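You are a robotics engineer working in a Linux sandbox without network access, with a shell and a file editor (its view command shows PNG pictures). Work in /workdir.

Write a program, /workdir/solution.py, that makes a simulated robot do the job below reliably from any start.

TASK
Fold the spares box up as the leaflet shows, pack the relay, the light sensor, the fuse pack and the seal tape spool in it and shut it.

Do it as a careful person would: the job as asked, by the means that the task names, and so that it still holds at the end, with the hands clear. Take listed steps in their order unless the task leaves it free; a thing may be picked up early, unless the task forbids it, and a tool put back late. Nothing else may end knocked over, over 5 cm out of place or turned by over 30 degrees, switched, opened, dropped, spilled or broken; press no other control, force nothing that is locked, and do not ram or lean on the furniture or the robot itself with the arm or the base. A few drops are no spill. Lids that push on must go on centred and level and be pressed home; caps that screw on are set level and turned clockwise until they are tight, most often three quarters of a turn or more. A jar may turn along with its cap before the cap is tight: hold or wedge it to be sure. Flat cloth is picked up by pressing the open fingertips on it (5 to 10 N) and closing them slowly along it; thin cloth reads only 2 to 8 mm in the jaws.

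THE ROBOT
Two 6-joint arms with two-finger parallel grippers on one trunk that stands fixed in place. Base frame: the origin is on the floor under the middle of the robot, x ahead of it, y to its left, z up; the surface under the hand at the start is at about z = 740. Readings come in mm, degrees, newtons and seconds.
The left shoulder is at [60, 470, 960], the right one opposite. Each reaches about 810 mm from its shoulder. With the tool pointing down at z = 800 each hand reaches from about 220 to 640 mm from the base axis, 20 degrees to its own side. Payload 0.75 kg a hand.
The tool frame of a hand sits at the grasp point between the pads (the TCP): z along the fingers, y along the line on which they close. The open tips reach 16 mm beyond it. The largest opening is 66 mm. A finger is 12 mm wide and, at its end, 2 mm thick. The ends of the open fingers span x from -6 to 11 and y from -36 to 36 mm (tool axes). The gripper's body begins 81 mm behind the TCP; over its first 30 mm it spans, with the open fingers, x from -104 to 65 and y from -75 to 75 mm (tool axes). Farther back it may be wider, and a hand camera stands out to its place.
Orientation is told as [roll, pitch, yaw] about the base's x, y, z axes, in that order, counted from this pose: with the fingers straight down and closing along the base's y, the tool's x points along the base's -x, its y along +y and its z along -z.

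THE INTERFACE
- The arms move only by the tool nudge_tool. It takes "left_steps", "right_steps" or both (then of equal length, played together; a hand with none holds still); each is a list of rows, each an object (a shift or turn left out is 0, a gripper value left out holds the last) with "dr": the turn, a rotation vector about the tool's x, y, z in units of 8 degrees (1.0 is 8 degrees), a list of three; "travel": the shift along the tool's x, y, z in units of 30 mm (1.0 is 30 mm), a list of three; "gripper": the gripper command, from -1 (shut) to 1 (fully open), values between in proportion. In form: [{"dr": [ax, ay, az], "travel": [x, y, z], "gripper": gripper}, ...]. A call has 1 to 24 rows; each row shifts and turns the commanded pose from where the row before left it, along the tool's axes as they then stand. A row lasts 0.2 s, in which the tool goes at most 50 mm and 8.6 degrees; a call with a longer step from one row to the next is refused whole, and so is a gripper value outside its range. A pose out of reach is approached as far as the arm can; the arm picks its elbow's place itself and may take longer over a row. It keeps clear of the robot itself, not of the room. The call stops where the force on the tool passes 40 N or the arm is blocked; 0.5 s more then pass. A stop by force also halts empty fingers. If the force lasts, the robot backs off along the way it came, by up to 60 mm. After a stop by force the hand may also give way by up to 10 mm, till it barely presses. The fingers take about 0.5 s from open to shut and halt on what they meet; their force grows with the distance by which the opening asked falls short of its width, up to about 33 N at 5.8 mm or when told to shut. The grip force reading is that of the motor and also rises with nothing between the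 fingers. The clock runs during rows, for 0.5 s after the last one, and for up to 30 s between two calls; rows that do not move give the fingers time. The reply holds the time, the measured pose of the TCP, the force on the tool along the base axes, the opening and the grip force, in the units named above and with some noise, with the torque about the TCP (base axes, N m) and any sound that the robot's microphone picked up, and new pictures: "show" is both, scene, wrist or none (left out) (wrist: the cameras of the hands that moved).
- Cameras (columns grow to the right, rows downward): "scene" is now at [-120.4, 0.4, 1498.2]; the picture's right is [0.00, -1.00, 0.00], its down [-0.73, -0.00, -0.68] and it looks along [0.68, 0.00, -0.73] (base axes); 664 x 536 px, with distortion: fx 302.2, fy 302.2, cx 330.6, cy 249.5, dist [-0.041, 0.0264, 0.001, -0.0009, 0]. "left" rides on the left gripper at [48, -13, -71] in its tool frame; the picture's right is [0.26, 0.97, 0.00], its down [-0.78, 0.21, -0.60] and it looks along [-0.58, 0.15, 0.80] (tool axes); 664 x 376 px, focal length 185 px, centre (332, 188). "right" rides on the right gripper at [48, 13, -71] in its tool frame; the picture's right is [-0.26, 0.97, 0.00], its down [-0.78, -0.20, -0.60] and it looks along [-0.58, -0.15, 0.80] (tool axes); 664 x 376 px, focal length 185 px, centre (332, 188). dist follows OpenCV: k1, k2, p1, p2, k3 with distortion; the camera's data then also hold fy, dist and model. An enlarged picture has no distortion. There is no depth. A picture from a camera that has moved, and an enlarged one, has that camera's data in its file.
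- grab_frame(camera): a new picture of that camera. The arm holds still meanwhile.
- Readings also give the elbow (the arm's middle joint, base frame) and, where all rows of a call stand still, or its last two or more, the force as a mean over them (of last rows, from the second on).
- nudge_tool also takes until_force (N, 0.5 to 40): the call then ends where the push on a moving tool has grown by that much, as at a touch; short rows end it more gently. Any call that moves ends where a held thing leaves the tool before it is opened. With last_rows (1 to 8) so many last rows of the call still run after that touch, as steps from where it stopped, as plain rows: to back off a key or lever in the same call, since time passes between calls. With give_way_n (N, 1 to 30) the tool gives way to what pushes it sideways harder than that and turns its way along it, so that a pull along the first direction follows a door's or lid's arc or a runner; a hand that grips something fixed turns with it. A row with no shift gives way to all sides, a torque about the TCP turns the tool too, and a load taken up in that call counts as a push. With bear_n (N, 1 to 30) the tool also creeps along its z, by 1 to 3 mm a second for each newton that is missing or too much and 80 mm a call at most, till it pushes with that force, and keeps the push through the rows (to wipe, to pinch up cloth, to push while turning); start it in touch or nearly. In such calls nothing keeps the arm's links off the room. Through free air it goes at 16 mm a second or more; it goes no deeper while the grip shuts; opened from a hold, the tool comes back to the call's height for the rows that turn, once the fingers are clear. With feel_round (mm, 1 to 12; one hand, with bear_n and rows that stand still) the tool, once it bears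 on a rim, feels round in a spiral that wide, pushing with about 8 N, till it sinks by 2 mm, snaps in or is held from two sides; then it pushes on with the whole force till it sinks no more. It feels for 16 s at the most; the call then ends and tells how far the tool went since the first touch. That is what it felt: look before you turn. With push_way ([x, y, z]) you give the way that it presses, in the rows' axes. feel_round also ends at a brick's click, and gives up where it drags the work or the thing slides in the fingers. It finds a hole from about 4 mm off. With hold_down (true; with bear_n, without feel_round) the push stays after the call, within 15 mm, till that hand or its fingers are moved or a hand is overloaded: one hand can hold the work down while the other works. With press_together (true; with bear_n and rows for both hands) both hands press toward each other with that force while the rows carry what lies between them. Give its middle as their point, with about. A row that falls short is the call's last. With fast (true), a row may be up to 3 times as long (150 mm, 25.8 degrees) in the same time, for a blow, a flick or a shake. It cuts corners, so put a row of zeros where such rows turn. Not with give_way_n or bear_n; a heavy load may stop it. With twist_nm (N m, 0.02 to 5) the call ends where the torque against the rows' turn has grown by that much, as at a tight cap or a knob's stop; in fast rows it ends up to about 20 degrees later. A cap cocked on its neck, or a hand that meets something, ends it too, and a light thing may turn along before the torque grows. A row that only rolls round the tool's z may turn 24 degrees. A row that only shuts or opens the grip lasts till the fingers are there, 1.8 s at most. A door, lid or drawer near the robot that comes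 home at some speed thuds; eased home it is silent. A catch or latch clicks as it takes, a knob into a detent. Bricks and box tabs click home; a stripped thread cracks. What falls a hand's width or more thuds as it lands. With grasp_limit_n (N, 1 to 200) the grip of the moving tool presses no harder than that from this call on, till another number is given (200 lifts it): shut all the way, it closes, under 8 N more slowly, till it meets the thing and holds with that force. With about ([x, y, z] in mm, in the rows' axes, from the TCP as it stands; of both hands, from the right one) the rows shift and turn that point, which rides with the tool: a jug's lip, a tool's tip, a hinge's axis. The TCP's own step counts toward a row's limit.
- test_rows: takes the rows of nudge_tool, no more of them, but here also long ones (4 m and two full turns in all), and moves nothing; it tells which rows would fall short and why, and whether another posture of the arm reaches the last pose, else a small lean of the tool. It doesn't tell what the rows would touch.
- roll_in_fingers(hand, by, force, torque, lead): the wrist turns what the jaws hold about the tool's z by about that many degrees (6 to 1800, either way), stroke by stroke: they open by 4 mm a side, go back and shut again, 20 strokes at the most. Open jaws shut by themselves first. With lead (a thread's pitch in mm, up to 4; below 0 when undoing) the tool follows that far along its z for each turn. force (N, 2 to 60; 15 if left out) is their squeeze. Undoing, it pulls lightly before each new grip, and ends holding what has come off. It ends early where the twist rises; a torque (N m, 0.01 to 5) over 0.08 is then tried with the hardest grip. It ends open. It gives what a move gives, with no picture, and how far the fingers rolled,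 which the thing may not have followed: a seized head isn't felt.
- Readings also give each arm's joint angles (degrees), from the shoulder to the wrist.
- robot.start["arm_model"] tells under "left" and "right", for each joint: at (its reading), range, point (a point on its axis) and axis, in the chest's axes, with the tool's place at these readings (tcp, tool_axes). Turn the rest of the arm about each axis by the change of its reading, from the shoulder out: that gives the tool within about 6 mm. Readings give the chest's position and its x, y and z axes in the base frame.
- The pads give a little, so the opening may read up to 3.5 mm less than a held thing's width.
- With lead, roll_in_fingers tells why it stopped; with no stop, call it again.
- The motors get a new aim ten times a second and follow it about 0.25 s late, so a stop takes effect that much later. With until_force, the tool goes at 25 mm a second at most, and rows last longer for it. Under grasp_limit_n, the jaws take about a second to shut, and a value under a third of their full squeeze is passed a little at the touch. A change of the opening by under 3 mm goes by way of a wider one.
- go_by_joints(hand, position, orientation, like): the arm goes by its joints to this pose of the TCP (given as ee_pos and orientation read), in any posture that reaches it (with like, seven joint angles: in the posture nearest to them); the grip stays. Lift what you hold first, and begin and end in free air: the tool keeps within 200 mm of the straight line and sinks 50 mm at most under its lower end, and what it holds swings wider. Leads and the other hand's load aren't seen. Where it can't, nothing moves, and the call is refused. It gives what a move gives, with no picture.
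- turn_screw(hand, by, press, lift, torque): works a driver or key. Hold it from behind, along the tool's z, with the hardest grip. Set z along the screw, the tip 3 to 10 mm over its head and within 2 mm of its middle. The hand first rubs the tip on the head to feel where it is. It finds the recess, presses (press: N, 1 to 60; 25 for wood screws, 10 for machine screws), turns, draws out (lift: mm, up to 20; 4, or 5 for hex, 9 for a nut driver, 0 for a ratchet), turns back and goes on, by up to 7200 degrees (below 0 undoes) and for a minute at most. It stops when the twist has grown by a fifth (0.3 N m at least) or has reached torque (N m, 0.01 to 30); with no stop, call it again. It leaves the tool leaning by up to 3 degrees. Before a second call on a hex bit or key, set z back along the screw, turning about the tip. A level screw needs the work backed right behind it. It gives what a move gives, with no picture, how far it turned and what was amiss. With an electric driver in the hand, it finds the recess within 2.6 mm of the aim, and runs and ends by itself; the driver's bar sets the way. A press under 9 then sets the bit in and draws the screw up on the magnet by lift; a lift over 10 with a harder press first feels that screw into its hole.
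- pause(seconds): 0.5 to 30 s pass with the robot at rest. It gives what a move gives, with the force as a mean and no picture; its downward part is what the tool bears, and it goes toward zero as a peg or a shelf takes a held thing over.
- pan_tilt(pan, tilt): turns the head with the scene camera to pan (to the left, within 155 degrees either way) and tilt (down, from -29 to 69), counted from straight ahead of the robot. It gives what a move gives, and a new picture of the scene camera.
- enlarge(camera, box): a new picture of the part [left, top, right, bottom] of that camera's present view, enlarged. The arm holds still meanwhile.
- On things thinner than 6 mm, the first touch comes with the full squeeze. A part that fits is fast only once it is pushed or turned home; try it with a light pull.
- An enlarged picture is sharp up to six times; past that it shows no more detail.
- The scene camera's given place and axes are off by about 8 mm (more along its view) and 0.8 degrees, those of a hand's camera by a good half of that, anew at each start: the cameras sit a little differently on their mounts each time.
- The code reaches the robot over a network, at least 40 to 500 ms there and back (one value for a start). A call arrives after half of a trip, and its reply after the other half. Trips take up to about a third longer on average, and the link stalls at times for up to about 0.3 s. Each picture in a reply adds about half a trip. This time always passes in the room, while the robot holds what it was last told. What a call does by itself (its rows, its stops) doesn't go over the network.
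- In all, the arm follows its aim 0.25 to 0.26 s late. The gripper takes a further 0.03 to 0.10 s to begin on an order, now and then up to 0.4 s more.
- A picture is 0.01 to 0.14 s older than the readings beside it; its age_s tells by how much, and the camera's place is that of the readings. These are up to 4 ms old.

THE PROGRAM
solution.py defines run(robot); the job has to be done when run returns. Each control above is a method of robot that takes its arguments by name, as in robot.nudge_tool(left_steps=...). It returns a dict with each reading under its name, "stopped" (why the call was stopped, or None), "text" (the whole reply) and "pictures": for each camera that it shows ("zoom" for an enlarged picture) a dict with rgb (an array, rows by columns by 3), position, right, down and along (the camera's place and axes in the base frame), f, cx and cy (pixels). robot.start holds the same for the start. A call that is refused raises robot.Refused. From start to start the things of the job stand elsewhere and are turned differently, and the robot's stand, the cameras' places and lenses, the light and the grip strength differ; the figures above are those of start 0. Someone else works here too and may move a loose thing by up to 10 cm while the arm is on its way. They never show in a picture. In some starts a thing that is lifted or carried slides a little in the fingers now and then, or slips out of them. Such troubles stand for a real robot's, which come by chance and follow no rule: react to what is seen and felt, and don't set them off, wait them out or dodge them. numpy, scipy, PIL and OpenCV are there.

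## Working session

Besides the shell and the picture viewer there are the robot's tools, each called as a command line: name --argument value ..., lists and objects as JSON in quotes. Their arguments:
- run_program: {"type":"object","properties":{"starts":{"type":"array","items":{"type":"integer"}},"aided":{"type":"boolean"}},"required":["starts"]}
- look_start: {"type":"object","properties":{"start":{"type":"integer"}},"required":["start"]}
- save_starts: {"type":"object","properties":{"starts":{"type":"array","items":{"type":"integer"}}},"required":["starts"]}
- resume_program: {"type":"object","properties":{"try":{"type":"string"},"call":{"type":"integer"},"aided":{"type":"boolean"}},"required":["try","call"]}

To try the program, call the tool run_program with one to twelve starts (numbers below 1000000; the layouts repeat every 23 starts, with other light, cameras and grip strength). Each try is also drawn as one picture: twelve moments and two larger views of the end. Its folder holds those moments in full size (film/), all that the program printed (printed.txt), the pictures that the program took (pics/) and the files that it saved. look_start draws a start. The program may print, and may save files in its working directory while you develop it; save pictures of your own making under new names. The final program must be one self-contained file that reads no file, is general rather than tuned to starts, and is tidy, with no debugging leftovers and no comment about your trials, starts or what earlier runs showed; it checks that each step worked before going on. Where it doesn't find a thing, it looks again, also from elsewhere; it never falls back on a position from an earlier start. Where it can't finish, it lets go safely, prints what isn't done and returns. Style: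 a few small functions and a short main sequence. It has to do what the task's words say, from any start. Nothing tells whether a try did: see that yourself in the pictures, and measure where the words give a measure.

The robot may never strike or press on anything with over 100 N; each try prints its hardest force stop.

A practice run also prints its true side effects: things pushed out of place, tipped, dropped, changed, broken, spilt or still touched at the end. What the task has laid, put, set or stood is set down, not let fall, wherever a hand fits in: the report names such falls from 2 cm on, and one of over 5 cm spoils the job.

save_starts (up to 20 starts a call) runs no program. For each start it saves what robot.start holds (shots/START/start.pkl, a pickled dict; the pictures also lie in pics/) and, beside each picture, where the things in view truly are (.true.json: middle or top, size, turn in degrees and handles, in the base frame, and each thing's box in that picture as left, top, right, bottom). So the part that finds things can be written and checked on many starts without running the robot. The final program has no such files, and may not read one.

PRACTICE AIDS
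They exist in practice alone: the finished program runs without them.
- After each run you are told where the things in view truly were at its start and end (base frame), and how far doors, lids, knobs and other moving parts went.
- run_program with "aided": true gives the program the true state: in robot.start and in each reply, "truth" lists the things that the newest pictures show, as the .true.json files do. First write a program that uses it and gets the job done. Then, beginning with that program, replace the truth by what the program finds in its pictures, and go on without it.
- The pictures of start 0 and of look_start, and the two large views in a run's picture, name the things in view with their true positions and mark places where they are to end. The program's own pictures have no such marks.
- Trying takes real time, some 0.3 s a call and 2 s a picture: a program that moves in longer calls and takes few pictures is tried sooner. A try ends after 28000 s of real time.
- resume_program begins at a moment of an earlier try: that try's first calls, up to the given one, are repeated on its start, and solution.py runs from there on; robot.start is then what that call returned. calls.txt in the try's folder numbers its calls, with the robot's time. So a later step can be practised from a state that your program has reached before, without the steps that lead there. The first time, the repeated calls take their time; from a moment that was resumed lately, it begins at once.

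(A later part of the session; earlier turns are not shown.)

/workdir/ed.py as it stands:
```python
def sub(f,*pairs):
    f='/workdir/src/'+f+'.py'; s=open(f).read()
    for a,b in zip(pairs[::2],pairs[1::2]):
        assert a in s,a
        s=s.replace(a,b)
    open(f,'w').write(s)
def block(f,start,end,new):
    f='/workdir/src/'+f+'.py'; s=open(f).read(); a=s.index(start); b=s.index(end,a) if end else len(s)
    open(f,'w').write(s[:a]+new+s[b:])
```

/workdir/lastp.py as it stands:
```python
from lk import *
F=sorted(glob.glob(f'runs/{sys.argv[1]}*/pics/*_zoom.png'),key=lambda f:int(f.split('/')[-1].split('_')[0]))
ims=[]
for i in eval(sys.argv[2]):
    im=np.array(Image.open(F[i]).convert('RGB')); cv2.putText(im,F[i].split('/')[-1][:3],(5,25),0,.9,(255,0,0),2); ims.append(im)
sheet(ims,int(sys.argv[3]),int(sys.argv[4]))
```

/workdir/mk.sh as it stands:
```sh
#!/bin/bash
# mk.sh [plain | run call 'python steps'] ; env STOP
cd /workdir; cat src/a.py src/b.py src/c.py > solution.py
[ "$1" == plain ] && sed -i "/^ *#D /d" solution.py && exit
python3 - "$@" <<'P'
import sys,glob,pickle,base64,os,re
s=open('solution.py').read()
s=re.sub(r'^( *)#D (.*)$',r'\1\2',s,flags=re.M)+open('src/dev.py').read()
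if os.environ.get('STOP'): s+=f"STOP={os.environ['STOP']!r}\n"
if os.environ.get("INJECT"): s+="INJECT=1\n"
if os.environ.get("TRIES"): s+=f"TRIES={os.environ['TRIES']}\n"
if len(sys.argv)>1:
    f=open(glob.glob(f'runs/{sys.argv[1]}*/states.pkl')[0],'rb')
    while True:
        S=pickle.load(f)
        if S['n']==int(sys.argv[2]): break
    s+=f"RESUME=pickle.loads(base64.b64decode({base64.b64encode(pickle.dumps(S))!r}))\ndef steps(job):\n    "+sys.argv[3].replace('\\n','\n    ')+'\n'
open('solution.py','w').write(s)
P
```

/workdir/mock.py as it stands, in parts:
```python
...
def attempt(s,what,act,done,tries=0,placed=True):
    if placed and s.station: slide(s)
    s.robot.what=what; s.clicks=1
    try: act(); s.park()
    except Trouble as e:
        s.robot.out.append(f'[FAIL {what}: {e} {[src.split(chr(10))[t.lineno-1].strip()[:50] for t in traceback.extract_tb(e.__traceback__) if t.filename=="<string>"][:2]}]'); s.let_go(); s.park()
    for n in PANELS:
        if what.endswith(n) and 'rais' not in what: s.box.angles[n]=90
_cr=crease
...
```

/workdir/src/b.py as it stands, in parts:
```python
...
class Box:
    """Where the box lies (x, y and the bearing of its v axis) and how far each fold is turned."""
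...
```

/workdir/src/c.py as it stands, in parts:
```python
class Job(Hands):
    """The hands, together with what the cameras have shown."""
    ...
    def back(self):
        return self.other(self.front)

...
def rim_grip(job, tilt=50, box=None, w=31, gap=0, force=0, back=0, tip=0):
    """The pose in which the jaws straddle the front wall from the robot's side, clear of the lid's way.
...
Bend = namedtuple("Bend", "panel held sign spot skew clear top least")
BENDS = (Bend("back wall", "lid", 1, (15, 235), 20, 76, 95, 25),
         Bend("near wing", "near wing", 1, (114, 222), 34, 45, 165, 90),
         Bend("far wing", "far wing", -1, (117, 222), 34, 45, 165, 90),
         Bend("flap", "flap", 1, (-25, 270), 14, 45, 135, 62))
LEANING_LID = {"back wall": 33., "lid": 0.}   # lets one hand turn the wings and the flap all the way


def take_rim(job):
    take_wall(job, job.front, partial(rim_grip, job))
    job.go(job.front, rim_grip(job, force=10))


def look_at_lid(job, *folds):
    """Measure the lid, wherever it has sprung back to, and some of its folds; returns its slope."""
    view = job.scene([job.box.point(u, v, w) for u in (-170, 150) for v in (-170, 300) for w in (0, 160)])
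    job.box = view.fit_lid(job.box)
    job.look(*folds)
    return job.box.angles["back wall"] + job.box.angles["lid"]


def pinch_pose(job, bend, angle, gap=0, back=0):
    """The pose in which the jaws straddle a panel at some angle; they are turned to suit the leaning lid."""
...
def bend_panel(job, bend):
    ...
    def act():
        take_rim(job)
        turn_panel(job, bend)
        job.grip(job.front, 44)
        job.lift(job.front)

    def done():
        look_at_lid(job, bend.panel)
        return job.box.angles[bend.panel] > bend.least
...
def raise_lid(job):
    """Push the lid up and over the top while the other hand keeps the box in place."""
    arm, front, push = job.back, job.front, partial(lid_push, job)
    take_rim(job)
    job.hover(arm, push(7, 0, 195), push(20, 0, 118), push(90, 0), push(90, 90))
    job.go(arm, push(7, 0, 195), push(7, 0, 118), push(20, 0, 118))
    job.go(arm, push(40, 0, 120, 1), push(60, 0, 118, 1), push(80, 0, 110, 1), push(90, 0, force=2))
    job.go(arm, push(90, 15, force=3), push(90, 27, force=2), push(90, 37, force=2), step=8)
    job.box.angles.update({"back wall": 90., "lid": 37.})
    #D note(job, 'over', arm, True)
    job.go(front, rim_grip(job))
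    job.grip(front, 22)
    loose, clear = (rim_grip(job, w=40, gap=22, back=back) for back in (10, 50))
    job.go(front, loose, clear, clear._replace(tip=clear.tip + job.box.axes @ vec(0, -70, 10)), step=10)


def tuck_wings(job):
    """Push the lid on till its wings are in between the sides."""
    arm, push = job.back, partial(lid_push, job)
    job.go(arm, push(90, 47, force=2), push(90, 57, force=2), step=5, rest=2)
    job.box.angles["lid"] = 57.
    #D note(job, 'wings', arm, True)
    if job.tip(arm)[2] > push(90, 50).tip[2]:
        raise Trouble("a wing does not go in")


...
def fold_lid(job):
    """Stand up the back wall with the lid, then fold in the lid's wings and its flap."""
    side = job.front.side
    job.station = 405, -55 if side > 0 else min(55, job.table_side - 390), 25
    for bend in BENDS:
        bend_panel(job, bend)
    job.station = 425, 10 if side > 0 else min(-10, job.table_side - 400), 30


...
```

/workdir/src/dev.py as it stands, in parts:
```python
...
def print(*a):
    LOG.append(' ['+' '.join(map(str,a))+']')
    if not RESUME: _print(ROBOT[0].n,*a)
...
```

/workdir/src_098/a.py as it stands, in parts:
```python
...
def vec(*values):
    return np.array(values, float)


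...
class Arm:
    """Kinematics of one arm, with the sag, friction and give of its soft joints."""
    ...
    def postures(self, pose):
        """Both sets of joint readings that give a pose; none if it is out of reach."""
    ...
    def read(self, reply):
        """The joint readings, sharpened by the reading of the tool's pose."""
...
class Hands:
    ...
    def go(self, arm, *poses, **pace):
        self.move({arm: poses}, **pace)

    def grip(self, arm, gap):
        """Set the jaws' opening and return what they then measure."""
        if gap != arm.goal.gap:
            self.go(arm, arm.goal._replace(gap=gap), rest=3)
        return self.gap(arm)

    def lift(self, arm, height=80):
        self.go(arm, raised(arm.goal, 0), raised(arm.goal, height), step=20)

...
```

resume_program --try "108_start20" --call 389 --aided true

```text
start 20: the program ran to its end; ended at 710 s after 51 calls; force stops 0; side effects: none; picture: runs/116_start20/film.png
truly, at the start (base frame, mm): spares box middle [363.0, -19.0, 741.0], turned -146.0 degrees; relay middle [586.0, 224.0, 750.0], turned -136.0 degrees; spares box inside top [364.0, -20.0, 743.0], turned -146.0 degrees; light sensor middle [315.0, 260.0, 749.0], turned -32.0 degrees; fuse pack middle [319.0, -283.0, 749.0], turned -98.0 degrees; seal tape spool middle [363.0, -432.0, 748.0], turned -159.0 degrees; spares box right lid wing middle [385.0, -232.0, 741.0], turned to 0.0 degrees (shut 90.0, open 0.0); spares box right back ear middle [324.0, -159.0, 741.0], turned to 0.0 degrees (shut 90.0, open 0.0); spares box lid middle [466.0, -174.0, 741.0], turned to -0.0 degrees (shut 90.0, open 0.0); spares box back wall middle [416.0, -98.0, 741.0], turned to -0.0 degrees (shut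 90.0, open 0.0); spares box right side middle [271.0, -80.0, 741.0], turned to 0.0 degrees (shut 90.0, open 0.0); spares box lid flap middle [514.0, -245.0, 741.0], turned to 0.0 degrees (shut 90.0, open 0.0); spares box wall top middle [295.0, 84.0, 741.0], turned to -0.0 degrees (shut 90.0, open 0.0); spares box front wall middle [310.0, 61.0, 741.0], turned to -0.0 degrees (shut 90.0, open 0.0); spares box inner wall middle [280.0, 107.0, 741.0], turned to 0.0 degrees (shut 90.0, open 0.0); spares box left front ear middle [401.0, 124.0, 741.0], turned to -0.0 degrees (shut 90.0, open 0.0)
truly, at the end (base frame, mm): spares box middle [406.0, -64.0, 741.0], turned -179.0 degrees; relay middle [408.0, -25.0, 753.0], turned 97.0 degrees; spares box inside top [406.0, -66.0, 743.0], turned -179.0 degrees; light sensor middle [448.0, -50.0, 752.0], turned -90.0 degrees; fuse pack middle [363.0, -50.0, 752.0], turned -92.0 degrees; seal tape spool middle [408.0, -89.0, 751.0], turned -129.0 degrees; spares box lid flap middle [409.0, -301.0, 855.0], turned to 0.0 degrees (shut 90.0, open 0.0); spares box right lid wing middle [327.0, -224.0, 823.0], turned to 93.7 degrees (shut 90.0, open 0.0); spares box lid middle [408.0, -230.0, 807.0], turned to -1.0 degrees (shut 90.0, open 0.0); spares box left lid wing middle [508.0, -232.0, 809.0], turned to 0.2 degrees (shut 90.0, open 0.0); spares box right back ear middle [347.0, -134.0, 766.0], turned to 89.5 degrees (shut 90.0, open 0.0); spares box back wall middle [407.0, -156.0, 755.0], turned to 35.3 degrees (shut 90.0, open 0.0); spares box left back ear middle [466.0, -132.0, 765.0], turned to 89.5 degrees (shut 90.0, open 0.0); spares box right side middle [319.0, -66.0, 766.0], turned to 89.0 degrees (shut 90.0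, open 0.0); spares box wall top middle [405.0, 4.0, 790.0], turned to 86.2 degrees (shut 90.0, open 0.0); spares box left side middle [492.0, -63.0, 766.0], turned to 89.9 degrees (shut 90.0, open 0.0)
truly, parts that move: spares box right lid wing turns from 90 (shut) to 0 (open) degrees: 0 at the start, -0.2 to 157.7 on the way, 93.7 at the end; spares box right back ear turns from 90 (shut) to 0 (open) degrees: 0 at the start, 0 to 89.5 on the way, 89.5 at the end; spares box lid turns from 90 (shut) to 0 (open) degrees: -0 at the start, -2.5 to 2.7 on the way, -1 at the end; spares box back wall turns from 90 (shut) to 0 (open) degrees: -0 at the start, -0 to 42.1 on the way, 35.3 at the end; spares box right side turns from 90 (shut) to 0 (open) degrees: 0 at the start, 0 to 89.2 on the way, 89 at the end; spares box lid flap turns from 90 (shut) to 0 (open) degrees: 0 at the start, -15.3 to 0.7 on the way, 0 at the end; spares box wall top turns from 90 (shut) to 0 (open) degrees: -0 at the start, -0 to 90.1 on the way, 86.2 at the end; spares box front wall turns from 90 (shut) to 0 (open) degrees: -0 at the start, -0 to 90 on the way, 89.4 at the end
389 folding near wing: ERR[-2.2 -1.1 0.4] ERR[-3.7 -1.4 1. ] lid43,-1 W-1,0,-4 W-1,-2,-2 P117,222,-1 #408 |top3.2 B-4,-1,-1 e0,3,-1 F3,3,0 bw:32 fl:-15 li:-2 nw:158 ERR[-2.9 -1.1 0.6] bw:33 fl:0 li:-1 nw:94 lid38,-4 =96
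417 folding far wing:
417 sliding box: ERR[-3. -1.1 0.6] |held B-3,1,0 e2,1,-2 F0,1,4 iw:92 |there B-6,1,0 e-1,1,-1 F1,1,7 wt:88 |open B-6,1,0 e0,-1,-2 F0,0,1 |up B-6,1,0 e-1,-1,-1 F0,0,-1 ERR[-2.5 -1.2 0.1] moved5 ERR[-3.2 -1.5 0.3] ERR[-3.5 -1.6 0.4] lid40,-6 W-2,-1,-5 W-2,-2,-4 bw:35 [folding the far wing: the right arm does not reach] ERR[-2.4 -1.1 0.4] wt:86 lid37,-3 =-1 [folding the far wing: not yet] [Not done folding the far wing]
440 calls 707 s
```

```bash
cd /workdir && cat > r4.py <<'P'
import sys
src=''.join(open(f'src/{k}.py').read() for k in 'abc'); exec(src)
np.set_printoptions(precision=0,suppress=True,linewidth=200)
for way,y in (-90,-55),(90,10):
    job=Job.__new__(Job); job.arms=Arm('left',1),Arm('right',-1); job.box=Box((405,y,way)); job.box.angles.update(LEANING_LID)
    for bend in BENDS[1:3]:
        print(way,y,bend.panel)
        for nm,p in [('out',pinch_pose(job,bend,0,back=45))]+[(a,pinch_pose(job,bend,a)) for a in (0,20,40,60,90,120,145,165)]:
            print('  ',nm,p.tip,*job.back.postures(p))
P
python3 r4.py
```

```text
-90 -55 near wing
   out [ 270. -286.  845.] [  21.   12.  173.  150.   67. -112.] [ 21.  12. 173. -30. -67.  68.]
   0 [ 295. -255.  825.] [  30.   20.  165.  159.   68. -112.] [ 30.  20. 165. -21. -68.  68.]
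   20 [ 297. -250.  833.] [ 37.   4. 162. 165.  38. -90.] [ 37.   4. 162. -15. -38.  90.]
   40 [ 302. -245.  840.] [ 38.  -4. 154. 145.  13. -52.] [ 38.  -4. 154. -35. -13. 128.]
   60 [ 309. -242.  845.] [ 36.  -3. 144.  48.  15.  60.] [  36.   -3.  144. -132.  -15. -120.]
   90 [ 323. -240.  848.] [ 29.   5. 129.  33.  39.  95.] [  29.    5.  129. -147.  -39.  -85.]
   120 [ 337. -242.  845.] [ 22.  16. 116.  36.  60. 112.] [  22.   16.  116. -144.  -60.  -68.]
   145 [ 346. -246.  838.] [ 16.  26. 108.  41.  73. 125.] [  16.   26.  108. -139.  -73.  -55.]
   165 [ 350. -251.  831.] [ 12.  33. 105.  46.  81. 135.] [  12.   33.  105. -134.  -81.  -45.]
-90 -55 far wing
   out [ 543. -286.  845.] [  3.  77.  17.  56. 119. 177.] [   3.   77.   17. -124. -119.   -3.]
   0 [ 518. -255.  825.] [  6.  67.  42.  52. 107. 167.] [   6.   67.   42. -128. -107.  -13.]
   20 [ 516. -249.  834.] [  9.  61.  47.  43. 103. 151.] [   9.   61.   47. -137. -103.  -29.]
   40 [ 511. -244.  842.] [ 12.  51.  57.  35.  93. 134.] [  12.   51.   57. -145.  -93.  -46.]
   60 [ 502. -241.  847.] [ 15.  41.  71.  30.  80. 118.] [  15.   41.   71. -150.  -80.  -62.]
   90 [ 487. -238.  851.] [19. 27. 92. 27. 55. 95.] [  19.   27.   92. -153.  -55.  -85.]
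   120 [ 472. -241.  847.] [ 21.  18. 113.  38.  29.  59.] [  21.   18.  113. -142.  -29. -121.]
   145 [ 462. -245.  840.] [ 20.  16. 126.  97.  19. -21.] [ 20.  16. 126. -83. -19. 159.]
   165 [ 457. -251.  832.] [ 17.  20. 133. 130.  34. -74.] [ 17.  20. 133. -50. -34. 106.]
90 10 near wing
   out [270. 241. 845.] [ -41.   11.  168. -170.   63.  110.] [-41.  11. 168.  10. -63. -70.]
   0 [295. 210. 825.] [ -44.   20.  160. -173.   63.  110.] [-44.  20. 160.   7. -63. -70.]
   20 [297. 205. 833.] [ -48.    7.  156. -180.   35.   95.] [-48.   7. 156.   0. -35. -85.]
   40 [302. 200. 840.] [ -47.    1.  148. -172.   10.   71.] [ -47.    1.  148.    8.  -10. -109.]
   60 [309. 197. 845.] [-44.   1. 138. -34.  12. -80.] [-44.   1. 138. 146. -12. 100.]
   90 [323. 195. 848.] [ -36.    8.  124.  -31.   38. -103.] [-36.   8. 124. 149. -38.  77.]
   120 [337. 197. 845.] [ -28.   19.  111.  -37.   59. -118.] [-28.  19. 111. 143. -59.  62.]
   145 [346. 201. 838.] [ -22.   28.  104.  -44.   71. -129.] [-22.  28. 104. 136. -71.  51.]
   165 [350. 206. 831.] [ -18.   35.  102.  -50.   79. -139.] [-18.  35. 102. 130. -79.  41.]
90 10 far wing
   out [543. 241. 845.]
   0 [518. 210. 825.] [ -11.   69.   37.  -55.  106. -171.] [ -11.   69.   37.  125. -106.    9.]
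   20 [516. 204. 834.] [ -14.   64.   41.  -46.  102. -156.] [ -14.   64.   41.  134. -102.   24.]
   40 [511. 199. 842.] [ -17.   54.   52.  -37.   93. -139.] [-17.  54.  52. 143. -93.  41.]
   60 [502. 196. 847.] [ -20.   44.   65.  -31.   80. -123.] [-20.  44.  65. 149. -80.  57.]
   90 [487. 193. 851.] [ -24.   30.   87.  -26.   55. -101.] [-24.  30.  87. 154. -55.  79.]
   120 [472. 196. 847.] [-27.  21. 108. -33.  28. -69.] [-27.  21. 108. 147. -28. 111.]
   145 [462. 200. 840.] [-27.  18. 122. -99.  15.  17.] [ -27.   18.  122.   81.  -15. -163.]
   165 [457. 206. 832.] [ -25.   21.  130. -139.   30.   76.] [ -25.   21.  130.   41.  -30. -104.]
```

```bash
cd /workdir && python3 - <<'P'
from ed import *
block('c','BENDS = (','LEANING_LID =','''BENDS = (Bend("back wall", "lid", 1, (15, 235), 20, 76, 95, 25),
         Bend("near wing", "near wing", 1, (108, 217), 20, 45, 135, 65),
         Bend("near wing", "near wing", 1, (114, 222), 36, 45, 165, 90),
         Bend("far wing", "far wing", -1, (112, 217), 20, 45, 135, 65),
         Bend("far wing", "far wing", -1, (114, 222), 36, 45, 165, 90),
         Bend("flap", "flap", 1, (-25, 270), 14, 45, 135, 62))
''')
sub('c','job.table_side - 390), 25','job.table_side - 390), 30')
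P
sed -i "s/        if what.endswith(n) and 'rais' not in what: s.box.angles\[n\]=90/        if what.endswith(n) and 'rais' not in what: s.box.angles[n]=int(os.environ.get('W',77)) if 'wing' in n else 90/" mock.py
for e in "" "SIDE=400" "FLIP=1" "W=66"; do env $e SL=45,38 python3 mock.py "[0,3,18]" | grep -v hash; done; TRIES=1 ./mk.sh 108_start20 389 'for b in BENDS[1:5]: bend_panel(job,b._replace(least=0))'
```

```text
0 424  {}
3 467 ligh25,0r0 {}
18 421 [9, 6] {'far wing/handle': 34}
0 400 ligh10,0r4 {}
3 400 [8, 6] ligh25,-8r4 {'far wing/handle': 34}
18 400  {'far wing/handle': 34, 'lid/cab': 15, 'lid/handle': 32}
0 424 fuse25,0r2 {'far wing/handle': 34}
3 467 ligh25,0r0 {}
18 421 [6, 8] seal20,8r10 {}
0 424  {}
3 467 ligh25,0r0 {}
18 421 [9, 6] {'far wing/handle': 34}
```

resume_program --try "108_start20" --call 389 --aided true

```text
start 20: the program ran to its end; ended at 860 s after 128 calls; force stops 0; side effects: none; picture: runs/117_start20/film.png
truly, at the start (base frame, mm): spares box middle [363.0, -19.0, 741.0], turned -146.0 degrees; relay middle [586.0, 224.0, 750.0], turned -136.0 degrees; spares box inside top [364.0, -20.0, 743.0], turned -146.0 degrees; light sensor middle [315.0, 260.0, 749.0], turned -32.0 degrees; fuse pack middle [319.0, -283.0, 749.0], turned -98.0 degrees; seal tape spool middle [363.0, -432.0, 748.0], turned -159.0 degrees; spares box right lid wing middle [385.0, -232.0, 741.0], turned to 0.0 degrees (shut 90.0, open 0.0); spares box right back ear middle [324.0, -159.0, 741.0], turned to 0.0 degrees (shut 90.0, open 0.0); spares box lid middle [466.0, -174.0, 741.0], turned to -0.0 degrees (shut 90.0, open 0.0); spares box back wall middle [416.0, -98.0, 741.0], turned to -0.0 degrees (shut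 90.0, open 0.0); spares box right side middle [271.0, -80.0, 741.0], turned to 0.0 degrees (shut 90.0, open 0.0); spares box lid flap middle [514.0, -245.0, 741.0], turned to 0.0 degrees (shut 90.0, open 0.0); spares box wall top middle [295.0, 84.0, 741.0], turned to -0.0 degrees (shut 90.0, open 0.0); spares box front wall middle [310.0, 61.0, 741.0], turned to -0.0 degrees (shut 90.0, open 0.0); spares box inner wall middle [280.0, 107.0, 741.0], turned to 0.0 degrees (shut 90.0, open 0.0); spares box left front ear middle [401.0, 124.0, 741.0], turned to -0.0 degrees (shut 90.0, open 0.0)
truly, at the end (base frame, mm): spares box middle [406.0, -73.0, 741.0], turned -179.0 degrees; relay middle [406.0, -37.0, 753.0], turned 94.0 degrees; spares box inside top [406.0, -74.0, 743.0], turned -179.0 degrees; light sensor middle [447.0, -53.0, 752.0], turned -90.0 degrees; fuse pack middle [362.0, -57.0, 752.0], turned -94.0 degrees; seal tape spool middle [405.0, -94.0, 751.0], turned -129.0 degrees; spares box lid flap middle [409.0, -309.0, 856.0], turned to 0.7 degrees (shut 90.0, open 0.0); spares box right lid wing middle [327.0, -231.0, 824.0], turned to 92.6 degrees (shut 90.0, open 0.0); spares box lid middle [408.0, -238.0, 807.0], turned to -1.8 degrees (shut 90.0, open 0.0); spares box left lid wing middle [490.0, -229.0, 824.0], turned to 91.8 degrees (shut 90.0, open 0.0); spares box right back ear middle [347.0, -142.0, 766.0], turned to 89.4 degrees (shut 90.0, open 0.0); spares box back wall middle [407.0, -164.0, 756.0], turned to 36.1 degrees (shut 90.0, open 0.0); spares box left back ear middle [466.0, -140.0, 765.0], turned to 89.5 degrees (shut 90.0, open 0.0); spares box right side middle [319.0, -74.0, 766.0], turned to 88.9 degrees (shut 90.0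, open 0.0); spares box wall top middle [405.0, -4.0, 790.0], turned to 83.9 degrees (shut 90.0, open 0.0); spares box left side middle [492.0, -71.0, 766.0], turned to 89.9 degrees (shut 90.0, open 0.0)
truly, parts that move: spares box right lid wing turns from 90 (shut) to 0 (open) degrees: 0 at the start, 0 to 156.1 on the way, 92.6 at the end; spares box right back ear turns from 90 (shut) to 0 (open) degrees: 0 at the start, 0 to 89.5 on the way, 89.4 at the end; spares box lid turns from 90 (shut) to 0 (open) degrees: -0 at the start, -7.1 to 3.4 on the way, -1.8 at the end; spares box back wall turns from 90 (shut) to 0 (open) degrees: -0 at the start, -0 to 42.1 on the way, 36.1 at the end; spares box right side turns from 90 (shut) to 0 (open) degrees: 0 at the start, 0 to 89.2 on the way, 88.9 at the end; spares box lid flap turns from 90 (shut) to 0 (open) degrees: 0 at the start, -22 to 1.1 on the way, 0.7 at the end; spares box wall top turns from 90 (shut) to 0 (open) degrees: -0 at the start, -0 to 89.8 on the way, 83.9 at the end; spares box front wall turns from 90 (shut) to 0 (open) degrees: -0 at the start, -0 to 90.5 on the way, 89.4 at the end
389 folding near wing: ERR[-2.1 -1.2 0.3] ERR[-3.2 -2.6 0.6] lid46,-5 W-1,-1,-4 W-1,-2,-3 P110,217,-1 #408 |top1.9 B-4,0,-1 e-1,1,0 F2,1,2 bw:31 fl:-8 nw:133 ERR[-3. -1. 0.4] bw:33 fl:-1 nw:77 lid38,-5 =79
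417 folding near wing:
417 sliding box: ERR[-3.2 -1.1 0.5] |held B-3,0,-1 e1,1,-1 F-1,-1,3 iw:92 wt:88 |there B-5,1,0 e0,1,0 F1,2,7 |open B-5,1,0 e0,-1,-2 F0,1,0 |up B-5,1,0 e0,-1,-1 F0,0,-1 ERR[-2.6 -1.2 0.4] moved5 ERR[-3.5 -1.5 0.7] ERR[-3.3 -2. 0.8] lid40,-7 W-1,0,-4 W-1,-2,-3 bw:35 P91,223,29 #444 |top3.6 B-4,-1,-1 e2,4,-3 F4,3,1 fl:-20 li:-6 nw:156 ERR[-3. -1.2 0.8] fl:1 li:-0 nw:93 wt:86 lid38,-4 =96
453 folding far wing: ERR[-3.7 -1.7 1.1] ERR[-3.1 -1.1 0.4] lid39,-5 W-2,0,-4 W-2,-1,-3 iw:94 P-111,215,-2 #472 |top2.1 B-2,0,-1 e2,-1,-1 F-1,-2,-4 fw:134 fl:-3 li:-4 ERR[-2.5 -1. 0.5] fw:77 li:-2 lid38,-6 =78
481 folding far wing:
481 sliding box: ERR[-2.7 -0.9 0.5] |held B-3,2,0 e2,2,-1 F0,1,3 |there B-4,2,0 e1,2,0 F2,1,7 |open B-4,2,0 e0,0,-2 F0,1,0 |up B-4,2,0 e1,0,-1 F0,-1,-1 ERR[-2.4 -1. 0.5] moved5 ERR[-3.9 -1.3 0.9] ERR[-3.8 -2.1 0.9] lid42,-8 W-1,0,-5 W-1,-2,-3 P-87,222,28 #508 |top4.3 B-2,1,-2 e-2,8,-4 F-2,2,2 fw:154 fl:-13 li:-7 ERR[-2.7 -0.7 0.7] fw:92 fl:1 li:-2 wt:84 lid39,-5 =93
517 calls 858 s
```

```bash
cd /workdir && python3 - <<'P'
from ed import *
sub('c','(114, 222)','(117, 222)',
'''    job.go(front, rim_grip(job))
    job.grip(front, 22)
    loose, clear = (rim_grip(job, w=40, gap=22, back=back) for back in (10, 50))
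    job.go(front, loose, clear, clear._replace(tip=clear.tip + job.box.axes @ vec(0, -70, 10)), step=10)
''','''    leave_rim(job)
''','''    arm, front, push = job.back, job.front, partial(lid_push, job)
    take_rim(job)''','''    arm, push = job.back, partial(lid_push, job)
    take_rim(job)''',
'''        job.grip(job.front, 44)
        job.lift(job.front)

    def done():
        look_at_lid''','''        leave_rim(job)

    def done():
        look_at_lid''',
'def look_at_lid','''def leave_rim(job):
    job.go(job.front, rim_grip(job))
    job.grip(job.front, 22)
    loose, clear = (rim_grip(job, w=40, gap=22, back=back) for back in (10, 50))
    job.go(job.front, loose, clear, clear._replace(tip=clear.tip + job.box.axes @ vec(0, -70, 10)), step=10)


def look_at_lid''')
P
for e in "" "SIDE=400" "FLIP=1"; do env $e SL=45,38 python3 mock.py "[0,3,18]" | grep -v hash; done
grep -l "shutting the lid:" runs/0[6-9]*/printed.txt; grep -h -A2 "shutting" runs/098_start2021/printed.txt;  grep -h "shutting" -A2 runs/098_start2021/log.txt; grep -h "shutting the lid:" runs/0[7-9]*/log.txt | cut -c1-900 | tail -5; ./mk.sh
```

```text
0 424  {}
3 467 ligh25,0r0 {}
18 421 [9, 6] {'far wing/handle': 34}
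0 400 ligh10,0r4 {}
3 400 [8, 6] ligh25,-8r4 {'far wing/handle': 34}
18 400  {'far wing/handle': 34, 'lid/cab': 15, 'lid/handle': 32}
0 424 fuse25,0r2 {'far wing/handle': 34}
3 467 ligh25,0r0 {}
18 421 [6, 8] seal20,8r10 {}
runs/064_start0/printed.txt
runs/070_start0/printed.txt
runs/072_start4/printed.txt
runs/072_start5/printed.txt
runs/097_start1009/printed.txt
runs/098_start2021/printed.txt
shutting the lid: not yet
The box is folded, packed and shut.grep: runs/098_start2021/log.txt: No such file or directory
```

```bash
cd /workdir && cat runs/097_start1009/printed.txt; echo; python3 lastp.py 098_start2021 "[-17,-16,-15,-14,-13,-12,-11,-10,-9,-8,-7,-6]" 4 400
```

```text
shutting the lid: not yet
The box is folded, packed and shut.
Traceback (most recent call last):
  File "/workdir/lastp.py", line 5, in <module>
    im=np.array(Image.open(F[i]).convert('RGB')); cv2.putText(im,F[i].split('/')[-1][:3],(5,25),0,.9,(255,0,0),2); ims.append(im)
                           ~^^^
IndexError: list index out of range
```

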